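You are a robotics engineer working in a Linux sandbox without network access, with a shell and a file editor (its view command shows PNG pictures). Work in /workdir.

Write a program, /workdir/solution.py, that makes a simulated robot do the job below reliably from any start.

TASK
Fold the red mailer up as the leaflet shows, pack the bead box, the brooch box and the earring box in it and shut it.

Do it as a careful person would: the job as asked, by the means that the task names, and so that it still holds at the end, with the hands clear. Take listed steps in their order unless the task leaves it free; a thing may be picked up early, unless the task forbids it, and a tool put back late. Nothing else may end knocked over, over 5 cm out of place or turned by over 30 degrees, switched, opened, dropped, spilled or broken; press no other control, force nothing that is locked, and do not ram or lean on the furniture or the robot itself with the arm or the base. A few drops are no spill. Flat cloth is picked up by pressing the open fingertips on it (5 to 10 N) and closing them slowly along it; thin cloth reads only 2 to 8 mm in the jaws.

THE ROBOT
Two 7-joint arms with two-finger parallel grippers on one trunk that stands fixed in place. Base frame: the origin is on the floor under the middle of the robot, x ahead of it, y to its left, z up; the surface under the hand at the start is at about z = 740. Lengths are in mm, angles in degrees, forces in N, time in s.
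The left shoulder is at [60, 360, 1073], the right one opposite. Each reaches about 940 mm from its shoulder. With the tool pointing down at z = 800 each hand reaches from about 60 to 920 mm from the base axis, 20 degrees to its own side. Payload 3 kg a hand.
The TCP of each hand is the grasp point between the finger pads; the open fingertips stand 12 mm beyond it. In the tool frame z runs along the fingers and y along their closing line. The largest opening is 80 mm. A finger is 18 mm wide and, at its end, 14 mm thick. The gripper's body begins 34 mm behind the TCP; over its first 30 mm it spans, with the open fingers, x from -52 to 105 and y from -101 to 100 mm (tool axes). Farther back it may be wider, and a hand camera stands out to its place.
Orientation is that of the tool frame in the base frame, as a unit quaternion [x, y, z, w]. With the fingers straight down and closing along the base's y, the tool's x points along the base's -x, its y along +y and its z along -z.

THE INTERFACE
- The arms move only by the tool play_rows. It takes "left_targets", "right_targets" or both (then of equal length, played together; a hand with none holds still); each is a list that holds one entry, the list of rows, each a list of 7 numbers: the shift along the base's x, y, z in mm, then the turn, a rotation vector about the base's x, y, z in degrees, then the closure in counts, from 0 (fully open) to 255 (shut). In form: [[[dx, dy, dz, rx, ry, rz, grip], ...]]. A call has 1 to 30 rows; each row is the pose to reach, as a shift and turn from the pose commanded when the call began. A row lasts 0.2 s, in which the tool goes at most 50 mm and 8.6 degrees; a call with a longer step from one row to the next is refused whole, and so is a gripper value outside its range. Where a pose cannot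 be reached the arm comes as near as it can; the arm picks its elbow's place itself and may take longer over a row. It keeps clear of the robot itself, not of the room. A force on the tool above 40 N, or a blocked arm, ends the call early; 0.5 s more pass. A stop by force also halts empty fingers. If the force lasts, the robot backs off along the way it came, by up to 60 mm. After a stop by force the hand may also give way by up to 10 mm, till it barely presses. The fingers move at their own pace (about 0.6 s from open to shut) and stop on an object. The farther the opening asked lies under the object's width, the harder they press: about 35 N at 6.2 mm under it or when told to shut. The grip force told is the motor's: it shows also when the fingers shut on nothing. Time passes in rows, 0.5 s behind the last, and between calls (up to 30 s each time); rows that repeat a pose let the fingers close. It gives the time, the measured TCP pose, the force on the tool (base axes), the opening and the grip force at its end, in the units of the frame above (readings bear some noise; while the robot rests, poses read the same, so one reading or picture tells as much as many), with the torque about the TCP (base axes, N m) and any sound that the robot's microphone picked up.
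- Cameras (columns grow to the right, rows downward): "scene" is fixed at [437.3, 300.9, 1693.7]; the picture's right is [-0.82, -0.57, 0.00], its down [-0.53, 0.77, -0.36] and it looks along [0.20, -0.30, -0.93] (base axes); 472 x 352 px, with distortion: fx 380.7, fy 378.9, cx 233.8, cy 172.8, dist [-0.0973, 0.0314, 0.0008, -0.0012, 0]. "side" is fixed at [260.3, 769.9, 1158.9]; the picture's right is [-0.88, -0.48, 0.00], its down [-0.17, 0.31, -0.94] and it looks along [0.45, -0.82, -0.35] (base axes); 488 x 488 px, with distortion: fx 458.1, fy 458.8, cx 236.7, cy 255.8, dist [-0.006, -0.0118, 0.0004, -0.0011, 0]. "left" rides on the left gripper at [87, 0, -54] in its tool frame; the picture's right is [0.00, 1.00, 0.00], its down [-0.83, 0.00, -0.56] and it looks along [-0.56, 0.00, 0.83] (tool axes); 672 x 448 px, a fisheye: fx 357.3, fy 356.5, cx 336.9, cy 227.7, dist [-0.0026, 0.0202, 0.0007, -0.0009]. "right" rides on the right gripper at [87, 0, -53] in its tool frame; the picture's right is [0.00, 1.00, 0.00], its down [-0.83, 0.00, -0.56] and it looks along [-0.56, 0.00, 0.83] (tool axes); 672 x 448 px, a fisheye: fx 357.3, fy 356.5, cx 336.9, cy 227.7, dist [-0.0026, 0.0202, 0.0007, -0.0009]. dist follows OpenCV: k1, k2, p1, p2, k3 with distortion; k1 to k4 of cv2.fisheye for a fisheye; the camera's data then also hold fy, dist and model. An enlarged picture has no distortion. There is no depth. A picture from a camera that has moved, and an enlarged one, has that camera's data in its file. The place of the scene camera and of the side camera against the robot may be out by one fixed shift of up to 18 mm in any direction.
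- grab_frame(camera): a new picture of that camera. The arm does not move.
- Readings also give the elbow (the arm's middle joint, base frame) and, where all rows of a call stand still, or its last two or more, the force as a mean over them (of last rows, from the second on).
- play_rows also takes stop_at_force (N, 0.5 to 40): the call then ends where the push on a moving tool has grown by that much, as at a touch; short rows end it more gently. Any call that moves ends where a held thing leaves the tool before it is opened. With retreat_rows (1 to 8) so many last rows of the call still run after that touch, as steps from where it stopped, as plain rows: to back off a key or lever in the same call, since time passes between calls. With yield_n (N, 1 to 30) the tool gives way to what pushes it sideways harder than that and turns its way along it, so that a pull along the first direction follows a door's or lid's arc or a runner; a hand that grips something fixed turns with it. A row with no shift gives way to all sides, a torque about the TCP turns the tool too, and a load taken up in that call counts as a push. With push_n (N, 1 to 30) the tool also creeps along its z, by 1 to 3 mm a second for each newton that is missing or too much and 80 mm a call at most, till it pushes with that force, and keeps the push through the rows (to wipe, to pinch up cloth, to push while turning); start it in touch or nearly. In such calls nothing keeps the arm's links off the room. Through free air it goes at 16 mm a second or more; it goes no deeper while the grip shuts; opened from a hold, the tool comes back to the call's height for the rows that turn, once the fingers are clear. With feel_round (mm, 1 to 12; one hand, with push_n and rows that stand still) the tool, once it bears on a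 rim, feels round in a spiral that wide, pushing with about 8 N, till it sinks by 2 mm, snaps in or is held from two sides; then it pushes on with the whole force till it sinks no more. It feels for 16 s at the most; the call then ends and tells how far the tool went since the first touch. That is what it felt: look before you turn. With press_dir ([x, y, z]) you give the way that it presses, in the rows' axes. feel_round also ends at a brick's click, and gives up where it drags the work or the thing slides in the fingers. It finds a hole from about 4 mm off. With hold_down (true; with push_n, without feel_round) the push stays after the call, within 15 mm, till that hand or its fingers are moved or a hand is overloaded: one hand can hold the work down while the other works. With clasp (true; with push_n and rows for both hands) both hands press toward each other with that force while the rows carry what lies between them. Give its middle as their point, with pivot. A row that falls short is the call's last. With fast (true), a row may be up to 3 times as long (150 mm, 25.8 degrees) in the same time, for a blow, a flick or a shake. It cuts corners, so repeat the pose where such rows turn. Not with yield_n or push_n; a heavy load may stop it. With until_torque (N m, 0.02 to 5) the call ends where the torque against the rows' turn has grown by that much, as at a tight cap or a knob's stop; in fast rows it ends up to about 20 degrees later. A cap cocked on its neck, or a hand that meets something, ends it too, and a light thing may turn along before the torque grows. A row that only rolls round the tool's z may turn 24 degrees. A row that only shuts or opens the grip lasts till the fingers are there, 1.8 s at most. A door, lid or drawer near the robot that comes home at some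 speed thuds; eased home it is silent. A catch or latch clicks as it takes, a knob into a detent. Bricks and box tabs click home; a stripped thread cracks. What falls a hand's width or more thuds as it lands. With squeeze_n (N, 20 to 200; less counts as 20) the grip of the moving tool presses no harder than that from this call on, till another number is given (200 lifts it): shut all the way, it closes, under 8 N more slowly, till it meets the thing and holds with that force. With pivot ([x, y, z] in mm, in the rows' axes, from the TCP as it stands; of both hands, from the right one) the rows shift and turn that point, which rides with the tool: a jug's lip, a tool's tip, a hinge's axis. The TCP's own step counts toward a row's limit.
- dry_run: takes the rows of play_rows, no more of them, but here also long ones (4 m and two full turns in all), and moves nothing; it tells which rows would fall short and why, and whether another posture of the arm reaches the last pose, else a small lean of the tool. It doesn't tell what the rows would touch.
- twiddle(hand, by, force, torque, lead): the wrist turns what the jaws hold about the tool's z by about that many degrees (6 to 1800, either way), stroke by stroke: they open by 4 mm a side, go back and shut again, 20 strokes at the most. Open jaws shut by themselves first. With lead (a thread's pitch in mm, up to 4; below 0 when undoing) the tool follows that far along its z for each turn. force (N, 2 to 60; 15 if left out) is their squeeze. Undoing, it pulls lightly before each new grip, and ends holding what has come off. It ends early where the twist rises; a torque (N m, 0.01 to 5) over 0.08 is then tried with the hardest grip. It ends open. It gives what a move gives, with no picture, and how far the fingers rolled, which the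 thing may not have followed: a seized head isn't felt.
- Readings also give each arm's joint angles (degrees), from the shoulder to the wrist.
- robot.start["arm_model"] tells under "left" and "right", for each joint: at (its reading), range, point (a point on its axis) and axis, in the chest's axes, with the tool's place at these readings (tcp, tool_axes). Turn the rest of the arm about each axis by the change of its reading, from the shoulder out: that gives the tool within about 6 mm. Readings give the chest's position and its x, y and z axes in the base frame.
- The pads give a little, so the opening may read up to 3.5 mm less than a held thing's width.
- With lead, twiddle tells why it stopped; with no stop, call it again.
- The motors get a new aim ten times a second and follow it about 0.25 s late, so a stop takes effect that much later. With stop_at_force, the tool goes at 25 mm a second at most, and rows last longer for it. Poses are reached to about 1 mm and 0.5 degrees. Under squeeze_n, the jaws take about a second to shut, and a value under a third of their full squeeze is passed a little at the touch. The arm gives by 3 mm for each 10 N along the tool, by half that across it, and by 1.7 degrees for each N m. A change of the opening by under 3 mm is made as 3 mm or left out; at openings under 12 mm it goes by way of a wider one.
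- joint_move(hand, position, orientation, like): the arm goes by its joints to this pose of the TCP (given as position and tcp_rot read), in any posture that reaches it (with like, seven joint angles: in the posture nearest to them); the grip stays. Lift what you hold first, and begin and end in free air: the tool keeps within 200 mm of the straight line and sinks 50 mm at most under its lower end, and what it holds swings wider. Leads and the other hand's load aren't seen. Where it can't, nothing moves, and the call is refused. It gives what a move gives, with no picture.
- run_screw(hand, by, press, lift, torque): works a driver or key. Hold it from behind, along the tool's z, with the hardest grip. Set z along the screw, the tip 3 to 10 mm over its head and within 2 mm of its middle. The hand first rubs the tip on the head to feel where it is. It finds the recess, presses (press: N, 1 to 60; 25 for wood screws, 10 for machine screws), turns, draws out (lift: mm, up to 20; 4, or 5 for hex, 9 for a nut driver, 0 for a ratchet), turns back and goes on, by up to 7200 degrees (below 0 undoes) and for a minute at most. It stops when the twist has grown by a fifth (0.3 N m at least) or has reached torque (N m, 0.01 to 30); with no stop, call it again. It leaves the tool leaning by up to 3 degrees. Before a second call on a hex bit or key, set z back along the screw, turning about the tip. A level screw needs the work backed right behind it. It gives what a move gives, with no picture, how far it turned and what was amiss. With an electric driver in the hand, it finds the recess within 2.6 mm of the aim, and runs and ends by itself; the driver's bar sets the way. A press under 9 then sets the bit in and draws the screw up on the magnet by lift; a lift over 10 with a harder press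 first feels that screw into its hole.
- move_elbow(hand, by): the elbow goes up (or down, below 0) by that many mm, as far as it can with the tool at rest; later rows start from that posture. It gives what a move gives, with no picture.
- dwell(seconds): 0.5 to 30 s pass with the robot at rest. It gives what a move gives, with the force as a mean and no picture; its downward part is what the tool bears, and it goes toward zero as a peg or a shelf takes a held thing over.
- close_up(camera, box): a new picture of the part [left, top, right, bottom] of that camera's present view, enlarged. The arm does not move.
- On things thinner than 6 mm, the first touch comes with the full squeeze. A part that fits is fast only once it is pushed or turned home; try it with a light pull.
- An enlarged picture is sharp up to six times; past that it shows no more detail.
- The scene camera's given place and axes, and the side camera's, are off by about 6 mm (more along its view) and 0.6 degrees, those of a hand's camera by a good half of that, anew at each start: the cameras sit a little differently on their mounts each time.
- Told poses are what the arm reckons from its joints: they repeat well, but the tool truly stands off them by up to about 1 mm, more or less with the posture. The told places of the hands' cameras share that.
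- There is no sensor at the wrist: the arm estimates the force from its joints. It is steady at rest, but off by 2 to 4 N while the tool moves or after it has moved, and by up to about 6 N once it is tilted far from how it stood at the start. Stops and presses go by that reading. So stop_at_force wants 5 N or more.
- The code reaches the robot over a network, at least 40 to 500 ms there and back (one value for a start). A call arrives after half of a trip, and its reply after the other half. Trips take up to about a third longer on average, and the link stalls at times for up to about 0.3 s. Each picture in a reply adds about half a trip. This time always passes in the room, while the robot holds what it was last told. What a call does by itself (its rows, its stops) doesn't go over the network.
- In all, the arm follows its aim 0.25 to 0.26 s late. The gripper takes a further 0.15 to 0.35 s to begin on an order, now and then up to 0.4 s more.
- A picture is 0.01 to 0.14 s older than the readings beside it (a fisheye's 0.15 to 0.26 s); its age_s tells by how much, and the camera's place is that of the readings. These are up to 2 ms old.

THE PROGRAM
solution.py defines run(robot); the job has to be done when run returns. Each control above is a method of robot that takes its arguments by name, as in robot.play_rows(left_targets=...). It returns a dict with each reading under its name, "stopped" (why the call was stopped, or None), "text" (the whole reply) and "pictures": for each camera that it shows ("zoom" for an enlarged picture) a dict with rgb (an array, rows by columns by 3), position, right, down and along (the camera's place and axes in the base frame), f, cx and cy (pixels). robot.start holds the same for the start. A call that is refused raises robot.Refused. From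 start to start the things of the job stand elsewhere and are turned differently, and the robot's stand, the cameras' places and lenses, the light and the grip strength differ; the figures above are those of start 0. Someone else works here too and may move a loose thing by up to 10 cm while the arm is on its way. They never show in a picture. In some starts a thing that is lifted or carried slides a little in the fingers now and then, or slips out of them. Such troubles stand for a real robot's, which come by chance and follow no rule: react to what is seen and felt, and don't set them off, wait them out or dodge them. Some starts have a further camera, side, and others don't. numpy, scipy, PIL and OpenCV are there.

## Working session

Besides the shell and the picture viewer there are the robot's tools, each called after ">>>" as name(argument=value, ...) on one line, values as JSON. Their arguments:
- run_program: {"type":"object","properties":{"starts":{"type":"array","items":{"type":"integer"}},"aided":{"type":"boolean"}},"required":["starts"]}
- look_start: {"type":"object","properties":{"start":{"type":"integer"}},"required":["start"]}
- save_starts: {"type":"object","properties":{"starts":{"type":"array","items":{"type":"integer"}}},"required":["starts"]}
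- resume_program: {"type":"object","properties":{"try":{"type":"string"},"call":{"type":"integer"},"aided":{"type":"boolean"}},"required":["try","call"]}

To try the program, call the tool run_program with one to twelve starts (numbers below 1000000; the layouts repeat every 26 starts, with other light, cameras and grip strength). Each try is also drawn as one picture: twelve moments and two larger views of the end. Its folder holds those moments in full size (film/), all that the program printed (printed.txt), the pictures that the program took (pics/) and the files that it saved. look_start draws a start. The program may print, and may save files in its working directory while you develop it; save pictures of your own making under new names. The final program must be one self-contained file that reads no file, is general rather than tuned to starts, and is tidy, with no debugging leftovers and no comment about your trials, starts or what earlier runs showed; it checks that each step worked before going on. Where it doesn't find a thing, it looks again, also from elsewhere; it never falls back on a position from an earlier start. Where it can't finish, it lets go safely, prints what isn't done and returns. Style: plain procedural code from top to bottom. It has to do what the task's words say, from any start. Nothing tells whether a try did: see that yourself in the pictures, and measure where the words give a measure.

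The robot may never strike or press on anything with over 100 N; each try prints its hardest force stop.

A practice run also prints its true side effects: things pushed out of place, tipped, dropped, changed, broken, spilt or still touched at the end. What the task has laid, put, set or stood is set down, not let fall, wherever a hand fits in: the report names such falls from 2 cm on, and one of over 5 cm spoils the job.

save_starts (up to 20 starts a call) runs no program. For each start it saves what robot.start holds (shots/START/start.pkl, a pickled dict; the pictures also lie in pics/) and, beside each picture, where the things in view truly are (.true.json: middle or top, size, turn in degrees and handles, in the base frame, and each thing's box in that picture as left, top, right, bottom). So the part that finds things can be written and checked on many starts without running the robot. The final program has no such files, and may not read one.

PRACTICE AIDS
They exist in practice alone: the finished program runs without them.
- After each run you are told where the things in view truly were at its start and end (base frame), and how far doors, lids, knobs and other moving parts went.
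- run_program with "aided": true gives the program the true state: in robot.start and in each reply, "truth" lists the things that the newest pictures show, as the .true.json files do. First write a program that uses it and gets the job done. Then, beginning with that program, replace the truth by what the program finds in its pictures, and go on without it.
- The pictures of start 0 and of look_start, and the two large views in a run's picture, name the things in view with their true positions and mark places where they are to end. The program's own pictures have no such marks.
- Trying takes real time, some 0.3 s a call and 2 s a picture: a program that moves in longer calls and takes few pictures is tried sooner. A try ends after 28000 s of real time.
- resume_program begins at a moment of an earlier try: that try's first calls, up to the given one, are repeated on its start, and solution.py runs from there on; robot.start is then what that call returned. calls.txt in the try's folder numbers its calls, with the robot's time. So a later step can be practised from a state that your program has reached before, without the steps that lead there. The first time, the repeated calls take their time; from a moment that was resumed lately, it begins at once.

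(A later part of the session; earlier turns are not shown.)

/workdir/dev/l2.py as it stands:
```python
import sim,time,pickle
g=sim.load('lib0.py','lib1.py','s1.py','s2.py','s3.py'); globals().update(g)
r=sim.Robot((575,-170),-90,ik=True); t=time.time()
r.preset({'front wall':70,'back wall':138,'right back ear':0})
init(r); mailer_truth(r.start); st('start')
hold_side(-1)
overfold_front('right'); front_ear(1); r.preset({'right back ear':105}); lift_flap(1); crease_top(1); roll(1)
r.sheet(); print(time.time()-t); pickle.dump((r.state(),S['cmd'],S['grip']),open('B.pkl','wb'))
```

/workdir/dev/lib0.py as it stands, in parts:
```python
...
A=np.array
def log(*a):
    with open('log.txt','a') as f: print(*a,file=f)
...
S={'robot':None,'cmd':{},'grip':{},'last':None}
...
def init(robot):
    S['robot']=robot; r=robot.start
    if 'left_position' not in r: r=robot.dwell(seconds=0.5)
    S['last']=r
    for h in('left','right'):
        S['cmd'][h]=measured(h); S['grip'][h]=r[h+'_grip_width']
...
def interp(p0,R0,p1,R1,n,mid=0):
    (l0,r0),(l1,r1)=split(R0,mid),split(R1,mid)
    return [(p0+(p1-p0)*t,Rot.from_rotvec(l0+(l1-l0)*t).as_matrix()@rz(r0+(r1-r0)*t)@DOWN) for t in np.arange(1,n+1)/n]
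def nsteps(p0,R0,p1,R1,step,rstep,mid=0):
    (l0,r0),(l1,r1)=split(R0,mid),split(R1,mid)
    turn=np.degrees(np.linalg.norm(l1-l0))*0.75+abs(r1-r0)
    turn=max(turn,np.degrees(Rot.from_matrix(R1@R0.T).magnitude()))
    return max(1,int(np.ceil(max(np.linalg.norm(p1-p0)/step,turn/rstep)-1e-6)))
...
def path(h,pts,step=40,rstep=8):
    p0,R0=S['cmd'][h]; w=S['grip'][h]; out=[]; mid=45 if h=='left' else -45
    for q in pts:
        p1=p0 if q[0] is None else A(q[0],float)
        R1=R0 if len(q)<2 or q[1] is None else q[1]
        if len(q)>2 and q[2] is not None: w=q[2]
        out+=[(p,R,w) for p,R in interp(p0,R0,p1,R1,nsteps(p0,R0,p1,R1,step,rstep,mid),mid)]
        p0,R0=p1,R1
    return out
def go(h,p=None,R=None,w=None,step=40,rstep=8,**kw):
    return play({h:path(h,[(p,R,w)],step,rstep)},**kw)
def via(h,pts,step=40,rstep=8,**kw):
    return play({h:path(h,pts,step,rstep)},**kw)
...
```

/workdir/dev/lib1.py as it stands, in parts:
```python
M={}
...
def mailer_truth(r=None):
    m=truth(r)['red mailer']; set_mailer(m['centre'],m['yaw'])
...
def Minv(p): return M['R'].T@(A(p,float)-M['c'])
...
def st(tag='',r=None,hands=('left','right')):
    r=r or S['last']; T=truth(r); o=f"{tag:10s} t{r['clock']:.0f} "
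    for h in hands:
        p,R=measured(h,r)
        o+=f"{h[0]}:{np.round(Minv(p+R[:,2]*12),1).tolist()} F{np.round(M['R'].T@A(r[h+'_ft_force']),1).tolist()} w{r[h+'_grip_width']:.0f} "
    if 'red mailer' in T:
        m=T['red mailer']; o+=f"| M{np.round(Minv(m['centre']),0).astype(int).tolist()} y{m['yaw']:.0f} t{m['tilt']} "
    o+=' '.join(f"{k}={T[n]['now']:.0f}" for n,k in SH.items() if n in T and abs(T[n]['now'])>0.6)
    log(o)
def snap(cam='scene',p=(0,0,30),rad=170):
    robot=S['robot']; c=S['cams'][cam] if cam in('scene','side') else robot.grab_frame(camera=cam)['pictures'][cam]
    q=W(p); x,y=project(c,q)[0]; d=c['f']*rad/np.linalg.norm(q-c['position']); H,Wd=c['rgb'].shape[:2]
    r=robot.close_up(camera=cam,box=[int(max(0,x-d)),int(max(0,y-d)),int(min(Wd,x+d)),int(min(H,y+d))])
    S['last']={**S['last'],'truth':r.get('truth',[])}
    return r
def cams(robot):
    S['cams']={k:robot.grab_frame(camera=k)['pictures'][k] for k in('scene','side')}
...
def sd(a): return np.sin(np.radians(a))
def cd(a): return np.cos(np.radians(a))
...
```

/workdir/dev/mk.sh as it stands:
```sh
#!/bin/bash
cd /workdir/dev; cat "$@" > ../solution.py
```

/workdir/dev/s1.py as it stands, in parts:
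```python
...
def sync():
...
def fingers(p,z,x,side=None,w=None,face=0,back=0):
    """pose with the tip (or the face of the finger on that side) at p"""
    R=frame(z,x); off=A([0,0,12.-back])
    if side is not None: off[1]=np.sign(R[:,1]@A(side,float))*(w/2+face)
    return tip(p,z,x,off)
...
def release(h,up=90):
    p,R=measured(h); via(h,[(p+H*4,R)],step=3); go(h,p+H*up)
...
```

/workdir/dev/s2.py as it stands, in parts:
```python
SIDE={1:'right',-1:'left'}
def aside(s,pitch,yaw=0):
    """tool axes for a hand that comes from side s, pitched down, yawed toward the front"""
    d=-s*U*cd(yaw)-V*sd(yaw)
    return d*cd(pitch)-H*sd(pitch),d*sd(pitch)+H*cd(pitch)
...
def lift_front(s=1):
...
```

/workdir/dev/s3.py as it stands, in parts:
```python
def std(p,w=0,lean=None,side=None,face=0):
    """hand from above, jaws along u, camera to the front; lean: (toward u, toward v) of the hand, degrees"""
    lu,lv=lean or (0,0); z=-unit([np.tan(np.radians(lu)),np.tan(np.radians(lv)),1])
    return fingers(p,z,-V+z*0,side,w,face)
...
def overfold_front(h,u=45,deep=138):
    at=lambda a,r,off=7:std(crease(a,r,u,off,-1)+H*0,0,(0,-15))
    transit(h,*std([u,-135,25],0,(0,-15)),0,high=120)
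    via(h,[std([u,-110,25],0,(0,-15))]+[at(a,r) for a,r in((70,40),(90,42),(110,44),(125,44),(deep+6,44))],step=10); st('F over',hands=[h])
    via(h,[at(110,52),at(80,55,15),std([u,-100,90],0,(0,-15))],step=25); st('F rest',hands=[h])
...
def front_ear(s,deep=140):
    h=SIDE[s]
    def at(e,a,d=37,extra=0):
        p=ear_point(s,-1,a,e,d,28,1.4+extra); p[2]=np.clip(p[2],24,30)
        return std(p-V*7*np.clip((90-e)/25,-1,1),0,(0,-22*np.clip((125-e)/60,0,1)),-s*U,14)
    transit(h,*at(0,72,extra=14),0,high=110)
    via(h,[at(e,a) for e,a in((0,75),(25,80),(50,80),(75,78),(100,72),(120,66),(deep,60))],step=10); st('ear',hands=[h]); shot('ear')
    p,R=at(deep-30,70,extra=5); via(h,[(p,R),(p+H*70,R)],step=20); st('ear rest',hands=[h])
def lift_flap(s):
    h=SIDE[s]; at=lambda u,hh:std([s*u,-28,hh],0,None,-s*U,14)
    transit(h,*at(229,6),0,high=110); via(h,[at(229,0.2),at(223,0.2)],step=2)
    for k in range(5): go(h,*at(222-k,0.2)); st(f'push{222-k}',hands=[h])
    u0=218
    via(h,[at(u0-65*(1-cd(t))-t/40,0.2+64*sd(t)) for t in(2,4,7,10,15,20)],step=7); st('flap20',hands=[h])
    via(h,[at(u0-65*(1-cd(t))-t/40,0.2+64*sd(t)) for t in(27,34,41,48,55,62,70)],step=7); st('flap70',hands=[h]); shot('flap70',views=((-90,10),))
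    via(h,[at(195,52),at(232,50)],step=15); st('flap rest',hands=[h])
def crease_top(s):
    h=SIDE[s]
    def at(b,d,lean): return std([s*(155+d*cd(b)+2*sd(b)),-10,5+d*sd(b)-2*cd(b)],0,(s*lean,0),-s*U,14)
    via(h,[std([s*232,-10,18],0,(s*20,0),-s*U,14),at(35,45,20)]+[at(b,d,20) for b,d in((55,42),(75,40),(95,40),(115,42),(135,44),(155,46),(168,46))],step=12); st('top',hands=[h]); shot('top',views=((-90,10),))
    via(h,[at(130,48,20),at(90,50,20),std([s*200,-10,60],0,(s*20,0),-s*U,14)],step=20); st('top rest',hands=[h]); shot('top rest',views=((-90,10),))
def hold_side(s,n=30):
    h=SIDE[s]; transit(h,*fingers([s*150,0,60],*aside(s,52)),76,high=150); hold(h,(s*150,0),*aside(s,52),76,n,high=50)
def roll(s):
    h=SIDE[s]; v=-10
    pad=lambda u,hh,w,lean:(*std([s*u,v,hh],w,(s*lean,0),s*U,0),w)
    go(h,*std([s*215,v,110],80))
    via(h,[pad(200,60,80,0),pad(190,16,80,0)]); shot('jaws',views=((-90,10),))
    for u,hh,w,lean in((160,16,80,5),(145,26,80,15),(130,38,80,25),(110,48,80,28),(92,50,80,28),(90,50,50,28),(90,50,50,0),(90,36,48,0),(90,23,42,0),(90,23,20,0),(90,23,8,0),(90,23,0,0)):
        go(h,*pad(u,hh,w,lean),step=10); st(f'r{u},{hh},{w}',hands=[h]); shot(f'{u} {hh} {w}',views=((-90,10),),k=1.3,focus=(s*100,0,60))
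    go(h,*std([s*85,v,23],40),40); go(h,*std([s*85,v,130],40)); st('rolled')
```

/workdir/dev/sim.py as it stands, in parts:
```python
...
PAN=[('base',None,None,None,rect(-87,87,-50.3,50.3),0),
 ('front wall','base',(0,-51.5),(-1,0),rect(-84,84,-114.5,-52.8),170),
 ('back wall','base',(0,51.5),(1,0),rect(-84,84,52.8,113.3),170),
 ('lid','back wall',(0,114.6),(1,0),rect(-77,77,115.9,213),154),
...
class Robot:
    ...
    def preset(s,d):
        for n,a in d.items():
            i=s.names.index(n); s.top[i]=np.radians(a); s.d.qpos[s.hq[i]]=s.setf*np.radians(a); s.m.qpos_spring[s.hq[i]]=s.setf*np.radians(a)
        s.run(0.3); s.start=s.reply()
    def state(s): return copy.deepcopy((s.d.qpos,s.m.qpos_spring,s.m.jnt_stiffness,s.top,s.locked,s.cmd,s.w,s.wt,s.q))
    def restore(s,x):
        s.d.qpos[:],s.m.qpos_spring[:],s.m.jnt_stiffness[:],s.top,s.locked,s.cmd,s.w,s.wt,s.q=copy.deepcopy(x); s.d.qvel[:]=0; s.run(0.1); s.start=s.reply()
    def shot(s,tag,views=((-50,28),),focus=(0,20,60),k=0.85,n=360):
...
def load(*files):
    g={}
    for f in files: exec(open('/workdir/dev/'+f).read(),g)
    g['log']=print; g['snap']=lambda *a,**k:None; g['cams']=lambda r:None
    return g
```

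View /workdir/v/s.png

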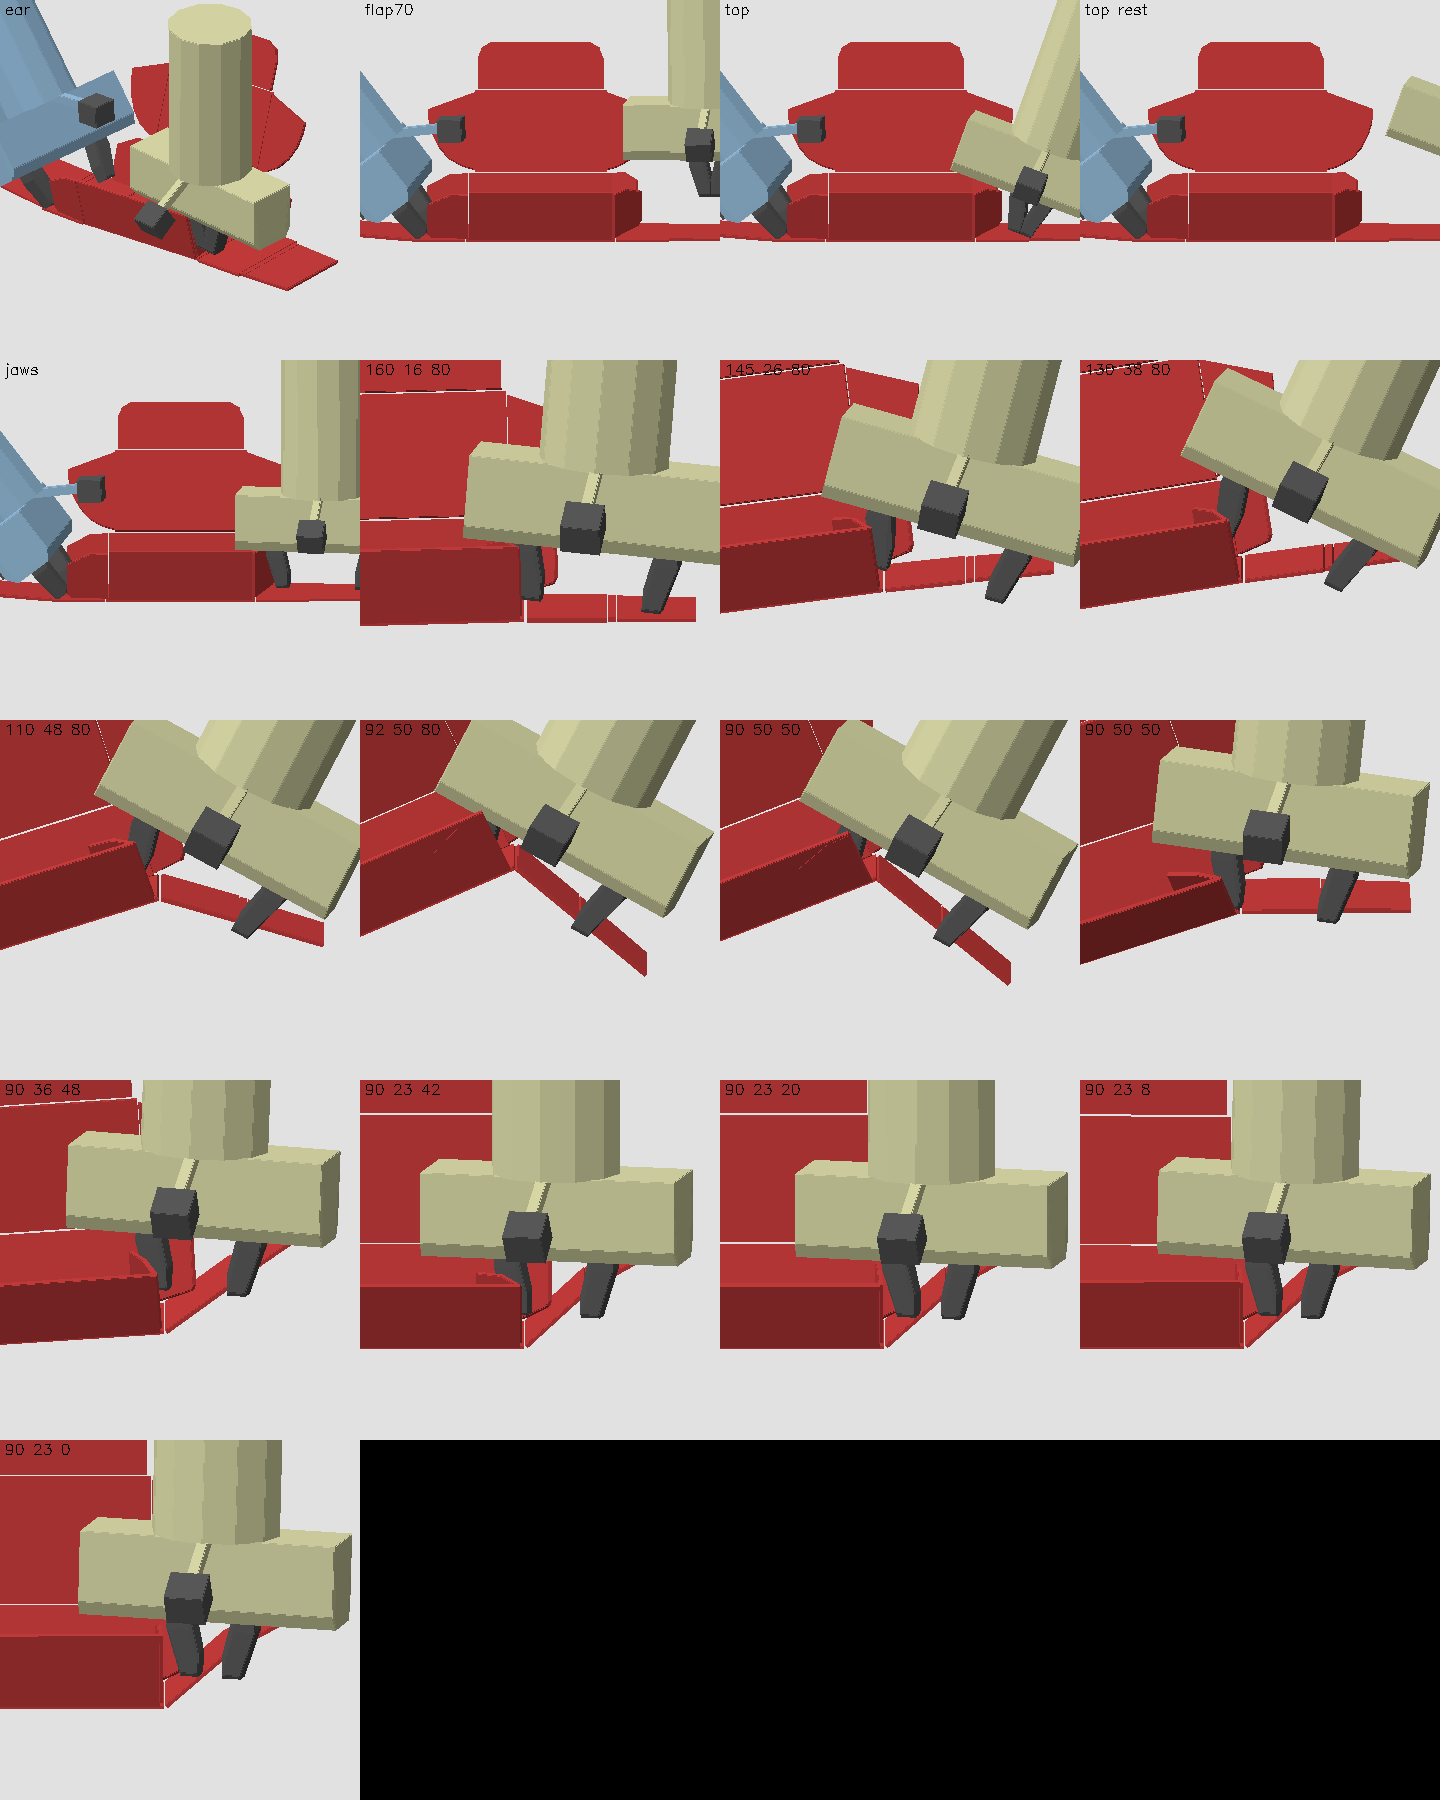

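```bash
cd /workdir/dev; python3 - <<'E'
s=open('s3.py').read()
s=s.replace("0,(0,-22*np.clip((125-e)/60,0,1)),-s*U,14)","0,(s*24*sd(e),-22*cd(e)),-s*U,14)")
open('s3.py','w').write(s)
s=open('lib1.py').read()
s=s.replace("abs(T[n]['now'])>0.6","abs(T[n]['now'])>3.5")
s=s.replace("""{np.round(Minv(p+R[:,2]*12),1).tolist()} F{np.round(M['R'].T@A(r[h+'_ft_force']),1).tolist()} w""","""{','.join(f'{x:.0f}' for x in Minv(p+R[:,2]*12))} F{','.join(f'{x:.0f}' for x in M['R'].T@A(r[h+'_ft_force']))} w""")
s=s.replace("""| M{np.round(Minv(m['centre']),0).astype(int).tolist()} y{m['yaw']:.0f} t{m['tilt']} """,""" M{','.join(f'{x:.0f}' for x in Minv(m['centre']))} y{m['yaw']:.0f} """).replace('{tag:10s} t','{tag} t')
open('lib1.py','w').write(s)
E
python3 l2.py
```

```text
start t0 l:-484,-41,240 F0,0,0 w80 r:11,-20,244 F0,0,0 w80  M0,0,1 y-90 F=36 B=69
hold t8 l:-149,-0,7 F3,-0,24 w76  M-0,0,1 y-90 F=36 B=69
F over t14 r:45,-21,34 F-0,-4,2 w-0  M0,3,1 y-89 F=137 B=69
F rest t15 r:45,-100,90 F0,-0,0 w0  M0,3,1 y-89 F=71 B=69 Li=4
ear t20 r:71,-37,27 F2,1,1 w-0  M0,3,1 y-89 F=61 B=69 Li=4 Rfe=148
ear rest t22 r:91,-21,95 F0,0,0 w0  M0,3,1 y-89 F=71 B=69 Li=4 Rfe=77
push222 t27 r:236,-28,0 F0,0,0 w-0  M0,3,1 y-89 F=71 B=69 Li=4 Rfe=77 Rbe=55
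push221 t28 r:235,-28,0 F0,0,0 w-0  M0,3,1 y-89 F=71 B=69 Li=4 Rfe=77 Rbe=55
push220 t28 r:235,-28,0 F4,-0,0 w-0  M0,3,1 y-89 F=71 B=69 Li=4 Rfe=77 Rbe=55
push219 t29 r:234,-28,0 F8,-0,1 w-1  M0,3,1 y-89 F=71 B=69 Li=4 Rfe=77 Rbe=55
push218 t30 r:234,-28,1 F12,-1,1 w-1  M-0,3,1 y-89 F=71 B=69 Rfe=77 Rbe=55
flap20 t31 r:229,-28,23 F10,-0,3 w-1  M-0,3,1 y-89 F=71 B=69 Li=4 Rfe=77 Rbe=55 Ri=21
flap70 t35 r:188,-28,62 F2,-1,6 w-0  M-0,3,1 y-89 F=71 B=69 Li=4 Rfe=77 Rbe=55 Rt=16 Ri=59
flap rest t36 r:246,-28,50 F0,0,-0 w-0  M-0,3,1 y-89 F=71 B=69 Li=4 Rfe=77 Rbe=55 Rt=8 Ri=30
  ! 40.6 force right row 19 [ -1. -48.  47.]
top t41 r:139,-10,38 F3,-0,2 w-0  M-5,4,1 y-89 F=71 B=68 Rfe=77 Rbe=58 Ro=14 Rt=84 Ri=37
top rest t42 r:213,-10,54 F0,0,0 w-0  M-5,4,1 y-89 F=71 B=69 Rfe=77 Rbe=55 Ro=7 Rt=68 Ri=31
  ! 44.5 force right row 2 [ -0. -27.  53.]
  ! 45.4 force right row 1 [ -1. -13.  48.]
r160,16,80 t45 r:150,-10,59 F4,-0,11 w80  M-6,4,1 y-89 F=71 B=62 Rfe=77 Rbe=82 Ro=23 Rt=85 Ri=39
  ! 46.9 hit {'right inner wall/right body': 0.1}
r145,26,80 t47 r:106,-10,34 F0,1,2 w80  M-9,5,1 y-90 F=68 B=69 Rfe=116 Rbe=68 Ro=24 Rt=71 Ri=34
r130,38,80 t48 r:94,-10,52 F4,0,3 w80  M-12,2,1 y-90 F=71 B=69 Rfe=77 Rbe=68 Ro=30 Rt=77 Ri=31
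r110,48,80 t49 r:78,-10,69 F15,1,17 w81  M-13,1,1 y-90 F=71 B=68 Lfe=4 Rfe=82 Rbe=82 Ro=48 Rt=96 Ri=15
r92,50,80 t50 r:62,-10,77 F20,1,39 w80  M-14,1,1 y-90 F=70 B=68 Lfe=4 Rfe=88 Rbe=86 Ro=64 Rt=92 Ri=12
  ! 50.7 force right row 0 [  1. -17.  44.]
r90,50,50 t51 r:67,-10,76 F2,0,4 w50  M-14,1,1 y-90 F=70 B=68 Lfe=4 Rfe=82 Rbe=82 Ro=74 Rt=75 Ri=30
  ! 52.0 force right row 3 [ 1. -7. 51.]
r90,50,50 t52 r:66,-10,65 F1,0,3 w50  M-14,1,1 y-90 F=70 B=68 Lfe=4 Rfe=83 Rbe=82 Ro=73 Rt=67 Ri=42
  ! 52.9 force right row 1 [ 1. -5. 62.]
r90,36,48 t53 r:66,-10,65 F1,0,5 w48  M-14,1,1 y-90 F=70 B=68 Lfe=4 Rfe=83 Rbe=82 Ro=73 Rt=66 Ri=43
  ! 53.8 force right row 1 [ 0. -5. 59.]
r90,23,42 t54 r:68,-10,66 F1,0,5 w42  M-14,1,1 y-90 F=70 B=68 Lfe=4 Rfe=84 Rbe=82 Ro=74 Rt=69 Ri=40
  ! 54.7 force right row 1 [ 0. -4. 61.]
r90,23,20 t55 r:73,-10,67 F1,0,4 w20  M-14,1,1 y-90 F=70 B=68 Lfe=4 Rfe=87 Rbe=82 Ro=73 Rt=72 Ri=35
  ! 55.6 force right row 1 [ 0.  2. 58.]
r90,23,8 t56 r:77,-10,67 F-3,0,6 w8  M-13,1,7 y-90 F=70 B=68 Lo=-13 Lt=6 Rfe=81 Rbe=81 Ro=71 Rt=67 Ri=43
  ! 56.5 force right row 1 [-0.  4. 56.]
r90,23,0 t56 r:81,-10,67 F-4,0,9 w0  M-12,1,14 y-90 F=70 B=68 Lo=-30 Lt=10 Li=11 Rfe=81 Rbe=81 Ro=71 Rt=62 Ri=50
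  ! 57.2 force right row 0 [ 0. -2. 72.]
rolled t58 l:-152,0,10 F-0,-0,-0 w76 r:85,-10,129 F-0,-0,0 w40  M-13,1,1 y-90 F=71 B=69 Lt=5 Li=7 Rfe=77 Rbe=68 Ro=41 Rt=68 Ri=38
12.811811685562134
```

```bash
cd /workdir/dev; python3 - <<'E'
s=open('s3.py').read()
a=s.index('def roll(s)')
s=s[:a]+'''def flap_point(a,b,d):
    """(u, height) of the inner wall's outer face, d from its crease; outer wall at a, inner wall at b to the table"""
    m=(a+b)/2
    return A([88.3+63*cd(a)+6.9*cd(m)+d*cd(b)+1.4*sd(b),1.35+63*sd(a)+6.9*sd(m)+d*sd(b)-1.4*cd(b)])
def roll(s,v=-14):
    h=SIDE[s]; V2=((-90,10),)
    push=lambda q,w:(*std([s*q[0],v,q[1]],w,None,-s*U,14),w)
    edge=lambda a,b:push(flap_point(a,b,61)+[8,-27],0)
    via(h,[push((232,40),0),push((228,14),0),edge(3,38)],step=15)
    for ab in((12,50),(22,64),(35,85),(47,107)): via(h,[edge(*ab)],step=10); st(f'e{ab}',hands=[h])
    shot('edge',views=V2)
    for a,b,d,w in((62,130,34,20),(76,153,35,45),(88,172,38,62),(90,180,52,62)): via(h,[push(flap_point(a,b,d),w)],step=8); st(f'p{a},{b}',hands=[h])
    shot('flat',views=V2)
    pad=lambda u,hh,w:(*std([s*u,v,hh],w,None,s*U,0),w)
    for u,hh,w in((102,56,58),(92,48,48),(90.5,36,44),(90.5,23,40),(90.5,23,24),(90,23,14),(90,23,6)):
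        go(h,*pad(u,hh,w),step=8); st(f'r{u},{hh},{w}',hands=[h])
    shot('clamp',views=V2)
    go(h,*std([s*85,v,23],36),36); go(h,*std([s*85,v,130],36)); st('rolled')
'''
open('s3.py','w').write(s)
s=open('l2.py').read()
s=s.replace("crease_top(1); ","")
open('l2.py','w').write(s)
E
python3 l2.py | tail -22
```

```text
e(35, 85) t41 r:172,-14,77 F0,-0,0 w-0  M-0,3,1 y-89 F=71 B=69 Li=4 Rfe=77 Rbe=55 Ro=23 Rt=24 Ri=42
e(47, 107) t42 r:138,-14,86 F1,-0,0 w-0  M-0,3,1 y-89 F=71 B=67 Li=4 Rfe=77 Rbe=56 Ro=35 Rt=34 Ri=46
p62,130 t44 r:120,-14,91 F1,-0,0 w20  M-0,3,1 y-89 F=71 B=61 Li=4 Rfe=77 Rbe=64 Ro=49 Rt=39 Ri=47
p76,153 t44 r:107,-14,86 F0,-0,0 w45  M-0,3,1 y-89 F=71 B=68 Li=4 Rfe=77 Rbe=56 Ro=34 Rt=36 Ri=40
p88,172 t46 r:94,-14,76 F0,-0,1 w62  M-0,3,1 y-89 F=71 B=69 Li=4 Rfe=77 Rbe=55 Ro=28 Rt=44 Ri=49
p90,180 t47 r:76,-14,71 F0,-0,1 w62  M-0,3,1 y-89 F=71 B=68 Li=4 Rfe=77 Rbe=55 Ro=33 Rt=54 Ri=55
r102,56,58 t48 r:74,-14,64 F8,-1,28 w59  M-0,3,1 y-89 F=71 B=68 Rfe=77 Rbe=56 Ro=34 Rt=47 Ri=70
  ! 48.2 force right row 0 [ -1. -10.  46.]
r92,48,48 t48 r:72,-14,68 F2,-0,7 w48  M-0,3,1 y-89 F=71 B=65 Rfe=77 Rbe=66 Ro=41 Rt=50 Ri=66
  ! 49.1 force right row 1 [-1. -9. 53.]
r90.5,36,44 t49 r:71,-14,68 F2,0,7 w44  M-0,3,1 y-89 F=71 B=64 Rfe=77 Rbe=70 Ro=43 Rt=50 Ri=67
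  ! 50.0 force right row 1 [-1. -7. 50.]
r90.5,23,40 t50 r:72,-14,68 F2,0,6 w40  M-0,3,1 y-89 F=71 B=65 Rfe=77 Rbe=72 Ro=44 Rt=50 Ri=66
  ! 50.9 force right row 1 [-1. -3. 52.]
r90.5,23,24 t51 r:74,-14,68 F1,0,5 w24  M-1,3,1 y-89 F=71 B=64 Rfe=77 Rbe=78 Ro=49 Rt=51 Ri=65
  ! 51.8 force right row 1 [-1.  1. 51.]
r90,23,14 t52 r:77,-14,69 F1,0,6 w14  M-1,3,1 y-89 F=71 B=65 Rfe=74 Rbe=77 Ro=48 Rt=50 Ri=67
  ! 52.7 force right row 1 [-0.  4. 54.]
r90,23,6 t53 r:80,-14,70 F1,0,7 w8  M-0,4,1 y-90 F=71 B=67 Rfe=77 Rbe=70 Ro=43 Rt=49 Ri=69
  ! 53.4 force right row 0 [ 0. -7. 69.]
rolled t54 l:-150,-0,8 F0,-0,0 w76 r:85,-14,129 F0,-0,0 w36  M-1,4,1 y-90 F=71 B=69 Li=5 Rfe=77 Rbe=55 Ro=26 Rt=30 Ri=46
10.785704374313354
```

```bash
cd /workdir/dev; python3 - <<'E'
s=open('s3.py').read()
a=s.index('def roll(s)') if 'def roll(s)' in s else s.index('def roll(s,')
s=s[:a]+'''def roll(s,v=-14,E=((8,50),(15,64),(26,85),(37,107)),P=((52,130,31,0),(68,153,31,20),(82,170,34,50),(90,180,50,62)),lean=8):
    h=SIDE[s]; V2=((-90,10),)
    push=lambda q,w,l=lean:(*std([s*q[0],v,q[1]],w,(s*l,0),-s*U,14),w)
    edge=lambda a,b:push(flap_point(a,b,61)+[8-lean/2,-30],0)
    via(h,[push((232,40),0),push((228,14),0),edge(3,38)],step=15)
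    via(h,[edge(*ab) for ab in E],step=10); st(f'edge',hands=[h])
    shot('edge',views=V2)
    for i,(a,b,d,w) in enumerate(P): via(h,[push(flap_point(a,b,d),w,lean*(i<3))],step=8); st(f'p{a},{b}',hands=[h])
    shot('flat',views=V2)
def clamp(s,v=-14):
    h=SIDE[s]; V2=((-90,10),)
    pad=lambda u,hh,w:(*std([s*u,v,hh],w,None,s*U,0),w)
    for u,hh,w in((102,56,58),(92,48,48),(90.5,36,44),(90.5,23,40),(90.5,23,24),(90,23,14),(90,23,6)):
        go(h,*pad(u,hh,w),step=8); st(f'r{u},{hh},{w}',hands=[h])
    shot('clamp',views=V2)
    go(h,*std([s*85,v,23],36),36); go(h,*std([s*85,v,130],36)); st('rolled')
'''
open('s3.py','w').write(s)
E
cat > l3.py <<'E'
import sim,time,pickle,re,sys
g=sim.load('lib0.py','lib1.py','s1.py','s2.py','s3.py'); globals().update(g)
def short(o): print('   ',re.sub(r' t\d+ |M\S+ y\S+|Li=\d+ | w\S+ ',' ',o))
for mu in(0.5,0.7,1.0):
    r=sim.Robot((575,-170),-90,mu=mu); g['log']=lambda *a:None
    r.preset({'front wall':138,'back wall':138,'right back ear':105,'right front ear':140})
    init(r); mailer_truth(r.start); hold_side(-1); lift_flap(1); x=r.state(); c=(dict(S['cmd']),dict(S['grip']))
    for kw in({},):
        r.restore(x); S['cmd'],S['grip']=dict(c[0]),dict(c[1]); print(mu,kw); g['log']=lambda *a:short(' '.join(map(str,a)))
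        roll(1,**kw)
        if mu==0.7: clamp(1)
E
python3 l3.py
```

```text
0.5 {}
    edge r:142,-14,73 F1,0,0    F=72 B=69  Rfe=73 Rbe=55 Ro=32 Rt=38 Ri=47
    p52,130 r:122,-14,81 F1,0,0    F=72 B=63  Rfe=73 Rbe=64 Ro=47 Rt=39 Ri=46
    p68,153 r:106,-14,78 F1,-0,0    F=72 B=63  Rfe=73 Rbe=65 Ro=49 Rt=51 Ri=52
    p82,170 r:99,-14,71 F1,0,1    F=72 B=68  Rfe=73 Rbe=57 Ro=35 Rt=47 Ri=46
    p90,180 r:79,-14,71 F1,0,1    F=72 B=64  Rfe=73 Rbe=62 Ro=44 Rt=51 Ri=48
0.7 {}
    edge r:142,-14,73 F1,0,0    F=72 B=68  Rfe=73 Rbe=55 Ro=32 Rt=38 Ri=47
    p52,130 r:122,-14,81 F1,0,0    F=72 B=62  Rfe=73 Rbe=63 Ro=47 Rt=38 Ri=46
    p68,153 r:106,-14,78 F1,-0,0    F=71 B=60  Rfe=74 Rbe=68 Ro=55 Rt=47 Ri=50
    p82,170 r:98,-14,72 F0,-0,2    F=72 B=62  Rfe=73 Rbe=67 Ro=51 Rt=51 Ri=60
    p90,180 r:79,-14,71 F1,0,1    F=71 B=61  Rfe=73 Rbe=68 Ro=54 Rt=46 Ri=44
    r102,56,58 r:75,-14,64 F9,-0,26    F=71 B=62 Rfe=74 Rbe=69 Ro=54 Rt=60 Ri=52
      ! 32.9 force right row 1 [ -0. -10.  57.]
    r92,48,48 r:70,-14,67 F2,0,6    F=70 B=61 Rfe=78 Rbe=77 Ro=63 Rt=58 Ri=52
      ! 33.8 force right row 1 [-0. -8. 52.]
    r90.5,36,44 r:70,-14,67 F1,0,5    F=70 B=62 Rfe=78 Rbe=75 Ro=65 Rt=59 Ri=52
      ! 34.7 force right row 1 [-0. -2. 48.]
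    r90.5,23,40 r:70,-14,67 F1,0,5    F=70 B=62 Rfe=78 Rbe=75 Ro=64 Rt=58 Ri=53
      ! 35.6 force right row 1 [-1.  3. 50.]
    r90.5,23,24 r:72,-14,68 F-2,0,7    F=70 B=63 Lo=-15  Rfe=77 Rbe=74 Ro=62 Rt=52 Ri=61
      ! 36.5 force right row 1 [-1.  9. 53.]
    r90,23,14 r:74,-14,70 F-3,0,9    F=70 B=63 Lo=-27 Lt=5  Rfe=76 Rbe=73 Ro=61 Rt=47 Ri=67
      ! 37.4 force right row 1 [-0. 13. 49.]
    r90,23,6 r:75,-14,71 F-3,0,10    F=70 B=63 Lo=-32 Lt=5  Rfe=75 Rbe=72 Ro=59 Rt=47 Ri=67
      ! 38.1 force right row 0 [-0. 22. 74.]
    rolled l:-149,-0,11 F0,0,0 r:85,-14,129 F0,-0,0    F=72 B=69  Rfe=73 Rbe=56 Ro=32 Rt=32 Ri=44
1.0 {}
    edge r:142,-14,73 F1,0,0    F=72 B=68  Rfe=73 Rbe=55 Ro=33 Rt=37 Ri=47
    p52,130 r:122,-14,81 F1,0,0    F=72 B=61  Rfe=73 Rbe=63 Ro=47 Rt=38 Ri=46
    p68,153 r:106,-14,78 F1,0,0    F=69 B=57  Rfe=77 Rbe=72 Ro=63 Rt=43 Ri=47
    p82,170 r:99,-14,71 F1,-0,0    F=70 B=58  Rfe=77 Rbe=72 Ro=62 Rt=53 Ri=52
    p90,180 r:79,-14,71 F1,-0,1    F=71 B=61  Rfe=74 Rbe=68 Ro=54 Rt=46 Ri=44
```

```bash
cd /workdir/dev; python3 - <<'E'
s=open('s3.py').read()
a=s.index('def roll(s,')
s=s[:a]+'''def roll(s,v=-14,E=((8,50),(15,64),(26,85),(35,107)),P=((45,128,34,20,20),(52,145,38,56,40)),
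         Q=((128,35,52,45),(112,41,46,45),(100,45,46,45),(90.5,46,48,45),(90.5,46,46,22),(90.5,46,44,0)),lean=8):
    h=SIDE[s]; V2=((-90,10),)
    push=lambda q,w,l=lean:(*std([s*q[0],v,q[1]],w,(s*l,0),-s*U,14),w)
    edge=lambda a,b:push(flap_point(a,b,61)+[8-lean/2,-30],0)
    via(h,[push((232,40),0),push((228,14),0),edge(3,38)],step=15)
    via(h,[edge(*ab) for ab in E],step=10); st(f'edge',hands=[h])
    for a,b,d,w,l in P: via(h,[push(flap_point(a,b,d),w,l)],step=8,rstep=5); st(f'p{a},{b}',hands=[h])
    for u,hh,w,l in Q:
        via(h,[(*std([s*u,v,hh],w,(s*l,0),s*U,0),w)],step=6,rstep=5); st(f'q{u},{l}',hands=[h])
def clamp(s,v=-14):
    h=SIDE[s]; V2=((-90,10),)
    pad=lambda u,hh,w:(*std([s*u,v,hh],w,None,s*U,0),w)
    for u,hh,w in((90.5,24,40),(90.5,24,24),(90,24,14),(90,24,6)):
        go(h,*pad(u,hh,w),step=8); st(f'r{u},{hh},{w}',hands=[h])
    shot('clamp',views=V2)
    go(h,*std([s*85,v,24],36),36); go(h,*std([s*85,v,130],36)); st('rolled')
'''
open('s3.py','w').write(s)
s=open('lib0.py').read()
old=s[s.index("        if len(q)>2 and q[2] is not None: w=q[2]"):s.index("        p0,R0=p1,R1")]
new='''        w1=w if len(q)<3 or q[2] is None else q[2]
        n=nsteps(p0,R0,p1,R1,step,rstep,mid)
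        out+=[(p,R,w+(w1-w)*(k+1)/n) for k,(p,R) in enumerate(interp(p0,R0,p1,R1,n,mid))]; w=w1
'''
s=s.replace(old,new); open('lib0.py','w').write(s)
E
python3 l3.py
```

```text
0.5 {}
    edge r:144,-14,71 F1,0,0    F=72 B=69  Rfe=73 Rbe=55 Ro=30 Rt=39 Ri=47
    p45,128 r:136,-14,72 F1,0,0    F=72 B=64  Rfe=73 Rbe=61 Ro=43 Rt=39 Ri=46
    p52,145 r:128,-14,54 F1,0,1    F=72 B=63  Rfe=73 Rbe=65 Ro=48 Rt=48 Ri=49
    q128,45 r:110,-14,54 F1,-0,1    F=72 B=63  Rfe=73 Rbe=67 Ro=52 Rt=54 Ri=53
    q112,45 r:96,-14,58 F2,0,1    F=70 B=61  Rfe=76 Rbe=72 Ro=60 Rt=52 Ri=53
    q100,45 r:84,-14,62 F2,0,1    F=69 B=61  Rfe=83 Rbe=81 Ro=75 Rt=45 Ri=45
    q90.5,45 r:74,-14,63 F2,-0,0    F=69 B=62  Rfe=88 Rbe=88 Ro=87 Rt=38 Ri=38
    q90.5,22 r:69,-14,55 F1,-0,0    F=69 B=63  Rfe=88 Rbe=88 Ro=88 Rt=52 Ri=50
    q90.5,0 r:69,-14,46 F2,0,1    F=69 B=63  Rfe=89 Rbe=88 Ro=89 Rt=63 Ri=60
0.7 {}
    edge r:144,-14,71 F1,0,0    F=72 B=69  Rfe=73 Rbe=55 Ro=30 Rt=39 Ri=47
    p45,128 r:136,-14,72 F1,0,0    F=72 B=63  Rfe=73 Rbe=60 Ro=43 Rt=39 Ri=46
    p52,145 r:128,-14,54 F1,0,1    F=72 B=61  Rfe=73 Rbe=66 Ro=52 Rt=46 Ri=48
    q128,45 r:110,-14,54 F1,0,1    F=70 B=59  Rfe=77 Rbe=73 Ro=63 Rt=51 Ri=49
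    q112,45 r:96,-14,58 F1,-0,1    F=70 B=60  Rfe=77 Rbe=73 Ro=62 Rt=52 Ri=51
    q100,45 r:84,-14,62 F2,0,2    F=69 B=59  Rfe=83 Rbe=81 Ro=75 Rt=44 Ri=46
    q90.5,45 r:74,-14,63 F2,0,1    F=69 B=60  Rfe=88 Rbe=88 Ro=88 Rt=37 Ri=39
    q90.5,22 r:70,-14,55 F2,-0,1    F=69 B=60  Rfe=88 Rbe=88 Ro=88 Rt=50 Ri=52
    q90.5,0 r:69,-14,46 F1,0,1    F=69 B=60  Rfe=89 Rbe=90 Ro=89 Rt=57 Ri=66
    r90.5,24,40 r:71,-14,25 F3,-0,3    F=70 B=61  Rfe=88 Rbe=89 Ro=88 Rt=64 Ri=81
    r90.5,24,24 r:78,-14,25 F-1,-0,2    F=70 B=61  Rfe=88 Rbe=89 Ro=88 Rt=64 Ri=97
    r90,24,14 r:83,-14,25 F-1,-0,2    F=70 B=61  Rfe=89 Rbe=90 Ro=89 Rt=65 Ri=109
      ! 39.9 click right
    r90,24,6 r:86,-14,24 F-7,0,0    F=70 B=62  Rfe=88 Rbe=89 Ro=88 Rt=82 Ri=99
    rolled l:-150,-0,7 F-0,-0,24 r:85,-14,130 F0,0,0    F=70 B=63  Rfe=88 Rbe=88 Ro=88 Rt=81 Ri=89
1.0 {}
    edge r:144,-14,71 F1,0,0    F=72 B=69  Rfe=73 Rbe=55 Ro=31 Rt=38 Ri=47
    p45,128 r:136,-14,72 F1,0,0    F=72 B=63  Rfe=73 Rbe=60 Ro=43 Rt=39 Ri=46
    p52,145 r:128,-14,54 F1,0,1    F=71 B=59  Rfe=73 Rbe=66 Ro=53 Rt=46 Ri=48
    q128,45 r:110,-14,54 F1,0,1    F=69 B=57  Rfe=78 Rbe=73 Ro=64 Rt=50 Ri=49
    q112,45 r:96,-14,58 F1,0,1    F=68 B=56  Rfe=82 Rbe=79 Ro=74 Rt=48 Ri=46
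    q100,45 r:84,-14,61 F2,-0,0    F=69 B=57  Rfe=83 Rbe=80 Ro=75 Rt=43 Ri=47
    q90.5,45 r:74,-14,63 F2,0,1    F=69 B=57  Rfe=88 Rbe=88 Ro=87 Rt=36 Ri=40
    q90.5,22 r:70,-14,55 F2,-0,1    F=69 B=57  Rfe=88 Rbe=89 Ro=88 Rt=48 Ri=55
    q90.5,0 r:69,-14,46 F1,0,2    F=69 B=58  Rfe=89 Rbe=91 Ro=89 Rt=55 Ri=69
```

```bash
cd /workdir/dev; cat > e4.py <<'E'
def look(): snap(); sync()
def run(robot):
    init(robot); cams(robot); mailer_truth(robot.start); look()
    lift_front(1); release('right',120); go('right',*fingers([220,0,190],*aside(1,80)))
    hold_side(-1); look()
    overfold_front('right'); look(); front_ear(1); look()
    lift_flap(1); snap('side'); roll(1); snap('side'); clamp(1); snap('side'); snap('right',(85,0,40),90); st('end')
E
cat > l4.py <<'E'
import sim,sys
g=sim.load('lib0.py','lib1.py','s1.py','s2.py','s3.py','e4.py'); globals().update(g)
import json,glob
m=json.load(open(glob.glob('/workdir/shots/9/**/*scene*.true.json',recursive=True)[0]))[0]; print(m['centre'],m['yaw'])
r=sim.Robot(m['centre'],m['yaw'],ik=True); run(r)
E
python3 l4.py | grep -E "!|end|^\[" ; ./mk.sh lib0.py lib1.py s1.py s2.py s3.py e4.py
```

```text
Traceback (most recent call last):
  File "/workdir/dev/l4.py", line 4, in <module>
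    m=json.load(open(glob.glob('/workdir/shots/9/**/*scene*.true.json',recursive=True)[0]))[0]; print(m['centre'],m['yaw'])
      ~~~~~~~~~~~~~~~~~~~~~~~~~~~~~~~~~~~~~~~~~~~~~~~~~~~~~~~~~~~~~~~~~~~~~~~~~~~~~~~~~~~~~^^^
KeyError: 0
```

```bash
cd /workdir/dev; sed -i "s/\[0\]))\[0\]; print/[0]))['things'][0]; print/" l4.py; python3 l4.py | grep -E "!|end|^\[" ; ./mk.sh lib0.py lib1.py s1.py s2.py s3.py e4.py
```

```text
[593.0, -130.0, 741.0] -87.0
  ! 48.3 IK {'right': (419, 135, [53, 97, -122, 42, -103, -31, 117], 1140)}
  ! 50.0 IK {'right': (371, 112, [55, 81, -102, 62, -112, -31, 117], 1243)}
  ! 52.1 IK {'right': (154, 44, [41, 74, -69, 89, -114, -31, 117], 1019)}
  ! 53.8 IK {'right': (145, 42, [40, 74, -66, 89, -115, -31, 117], 1003)}
  ! 54.5 IK {'right': (145, 43, [40, 74, -66, 89, -115, -31, 117], 1003)}
  ! 55.2 IK {'right': (146, 43, [40, 74, -66, 89, -115, -31, 117], 1003)}
  ! 55.9 IK {'right': (147, 43, [40, 74, -67, 89, -114, -31, 117], 1004)}
  ! 56.6 IK {'right': (147, 43, [41, 75, -67, 89, -114, -31, 117], 1004)}
  ! 57.3 IK {'right': (148, 44, [41, 75, -67, 89, -114, -31, 117], 1004)}
  ! 59.0 IK {'right': (162, 48, [43, 74, -71, 89, -115, -31, 117], 1034)}
  ! 62.3 IK {'right': (232, 68, [54, 81, -87, 85, -115, -31, 117], 1115)}
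  ! 63.8 IK {'right': (176, 50, [43, 72, -75, 90, -117, -31, 117], 1075)}
  ! 65.5 IK {'right': (163, 47, [34, 71, -62, 83, -116, -31, 117], 1018)}
  ! 68.6 IK {'right': (279, 83, [54, 82, -92, 76, -113, -31, 117], 1156)}
  ! 69.7 IK {'right': (253, 73, [48, 69, -78, 82, -113, -31, 117], 1152)}
  ! 71.0 IK {'right': (192, 52, [14, 57, -35, 83, -118, -31, 117], 1006)}
  ! 72.1 IK {'right': (181, 49, [7, 57, -23, 82, -120, -31, 117], 970)}
  ! 73.2 IK {'right': (177, 48, [8, 57, -23, 82, -120, -31, 117], 971)}
  ! 74.3 IK {'right': (176, 49, [10, 56, -23, 83, -120, -31, 117], 975)}
  ! 75.2 IK {'right': (175, 49, [11, 56, -24, 83, -119, -31, 117], 977)}
  ! 76.7 IK {'right': (217, 67, [46, 69, -66, 79, -114, -31, 117], 1077)}
  ! 78.2 IK {'right': (587, 150, [57, 97, -154, 45, -111, -31, 117], 1255)}
  ! 79.3 IK {'right': (656, 159, [59, 97, -162, 43, -113, -31, 117], 1263)}
  ! 80.0 IK {'right': (677, 159, [60, 97, -162, 47, -115, -31, 117], 1282)}
  ! 80.7 IK {'right': (685, 159, [60, 97, -162, 47, -116, -31, 117], 1287)}
  ! 81.4 click right IK {'right': (694, 159, [60, 97, -162, 49, -117, -31, 117], 1295)}
  ! 82.1 IK {'right': (687, 160, [60, 97, -162, 47, -117, -31, 117], 1286)}
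  ! 83.2 IK {'right': (581, 159, [61, 97, -162, 42, -110, -31, 117], 1258)}
end t83 l:-150,-1,7 F-0,-0,24 w76 r:85,-14,130 F0,-0,0 w36  M-0,-0,1 y-86 F=69 Li=4 Rfe=88 Ro=88 Rt=83 Ri=90
```

```bash
cd /workdir/dev; python3 - <<'E'
import sim,kin,numpy as np
print(kin.AM['right']['range'])
g=sim.load('lib0.py','lib1.py','s1.py','s2.py','s3.py','e4.py'); globals().update(g)
r=sim.Robot((593,-130),-87,ik=True)
g['log']=lambda *a:print(str(a[0])[:14],str(a[1:])[:30],np.round(r.q['right']).astype(int)) if r.d.time<52 else None
run(r)
E
```

```text
[[-164.0, 164.0], [-99.0, 99.0], [-164.0, 164.0], [6.0, 174.0], [-164.0, 164.0], [-33.0, 179.0], [-209.0, 119.0]]
hold t7 r:49,5 () [  0  43  12 109  50  36  52]
felt5 t14 l:-3 () [  0  43  12 109  50  36  52]
arc t18 l:-35, () [  0  43  12 109  50  36  52]
rest t20 l:-35 () [  0  43  12 109  50  36  52]
hold t34 l:-14 () [  3  10  -5 126  15  46  75]
F over t42 r:4 () [ 12  29   3 132 -45   6  56]
F rest t43 r:4 () [ 13  12   4 149 -43   6  57]
  ! (48.3, "IK {'right': (419, 135 [  53   97 -122   42 -103  -31  117]
ear t48 r:71,- () [  53   97 -122   42 -103  -31  117]
  ! (50.0, "IK {'right': (371, 112 [  55   81 -102   62 -112  -31  117]
ear rest t50 r () [  55   81 -102   62 -112  -31  117]
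```

```bash
cd /workdir/dev; python3 - <<'E'
s=open('s3.py').read()
s=s.replace("(s*24*sd(e),-22*cd(e))","(s*24*max(sd(e),0.8),-16*cd(e))").replace("(0,-15)","(np.sign(u)*15,-8)")
open('s3.py','w').write(s)
s=open('lib1.py').read()
s=s.replace("    log(o)\n","    if S.get('q'): o+=' q'+' '.join(str(np.round(r.get(h+'_joint angles',[0])).astype(int).tolist()).replace(' ','') for h in hands)\n    log(o)\n")
open('lib1.py','w').write(s)
s=open('e4.py').read().replace("init(robot);","init(robot); S['q']=1;")
open('e4.py','w').write(s)
E
python3 l4.py | grep -E "!|end|^\[|ear|over" ; ./mk.sh lib0.py lib1.py s1.py s2.py s3.py e4.py
```

```text
[593.0, -130.0, 741.0] -87.0
F over t41 r:45,-21,34 F-1,-5,3 w-0  M0,4,1 y-86 F=139 Lfe=-4 Li=4 Rfe=-4 q[0]
ear t48 r:71,-37,26 F2,1,0 w-0  M-0,-0,1 y-86 F=65 Li=4 Rfe=144 q[0]
ear rest t50 r:91,-21,95 F0,0,0 w0  M-0,-0,1 y-86 F=72 Li=4 Rfe=75 q[0]
  ! 81.2 click right
end t83 l:-150,-1,7 F-0,-0,23 w76 r:85,-14,130 F-0,-0,0 w36  M-0,-0,1 y-86 F=70 Li=4 Rfe=88 Ro=88 Rt=82 Ri=90 q[0] [0]
```

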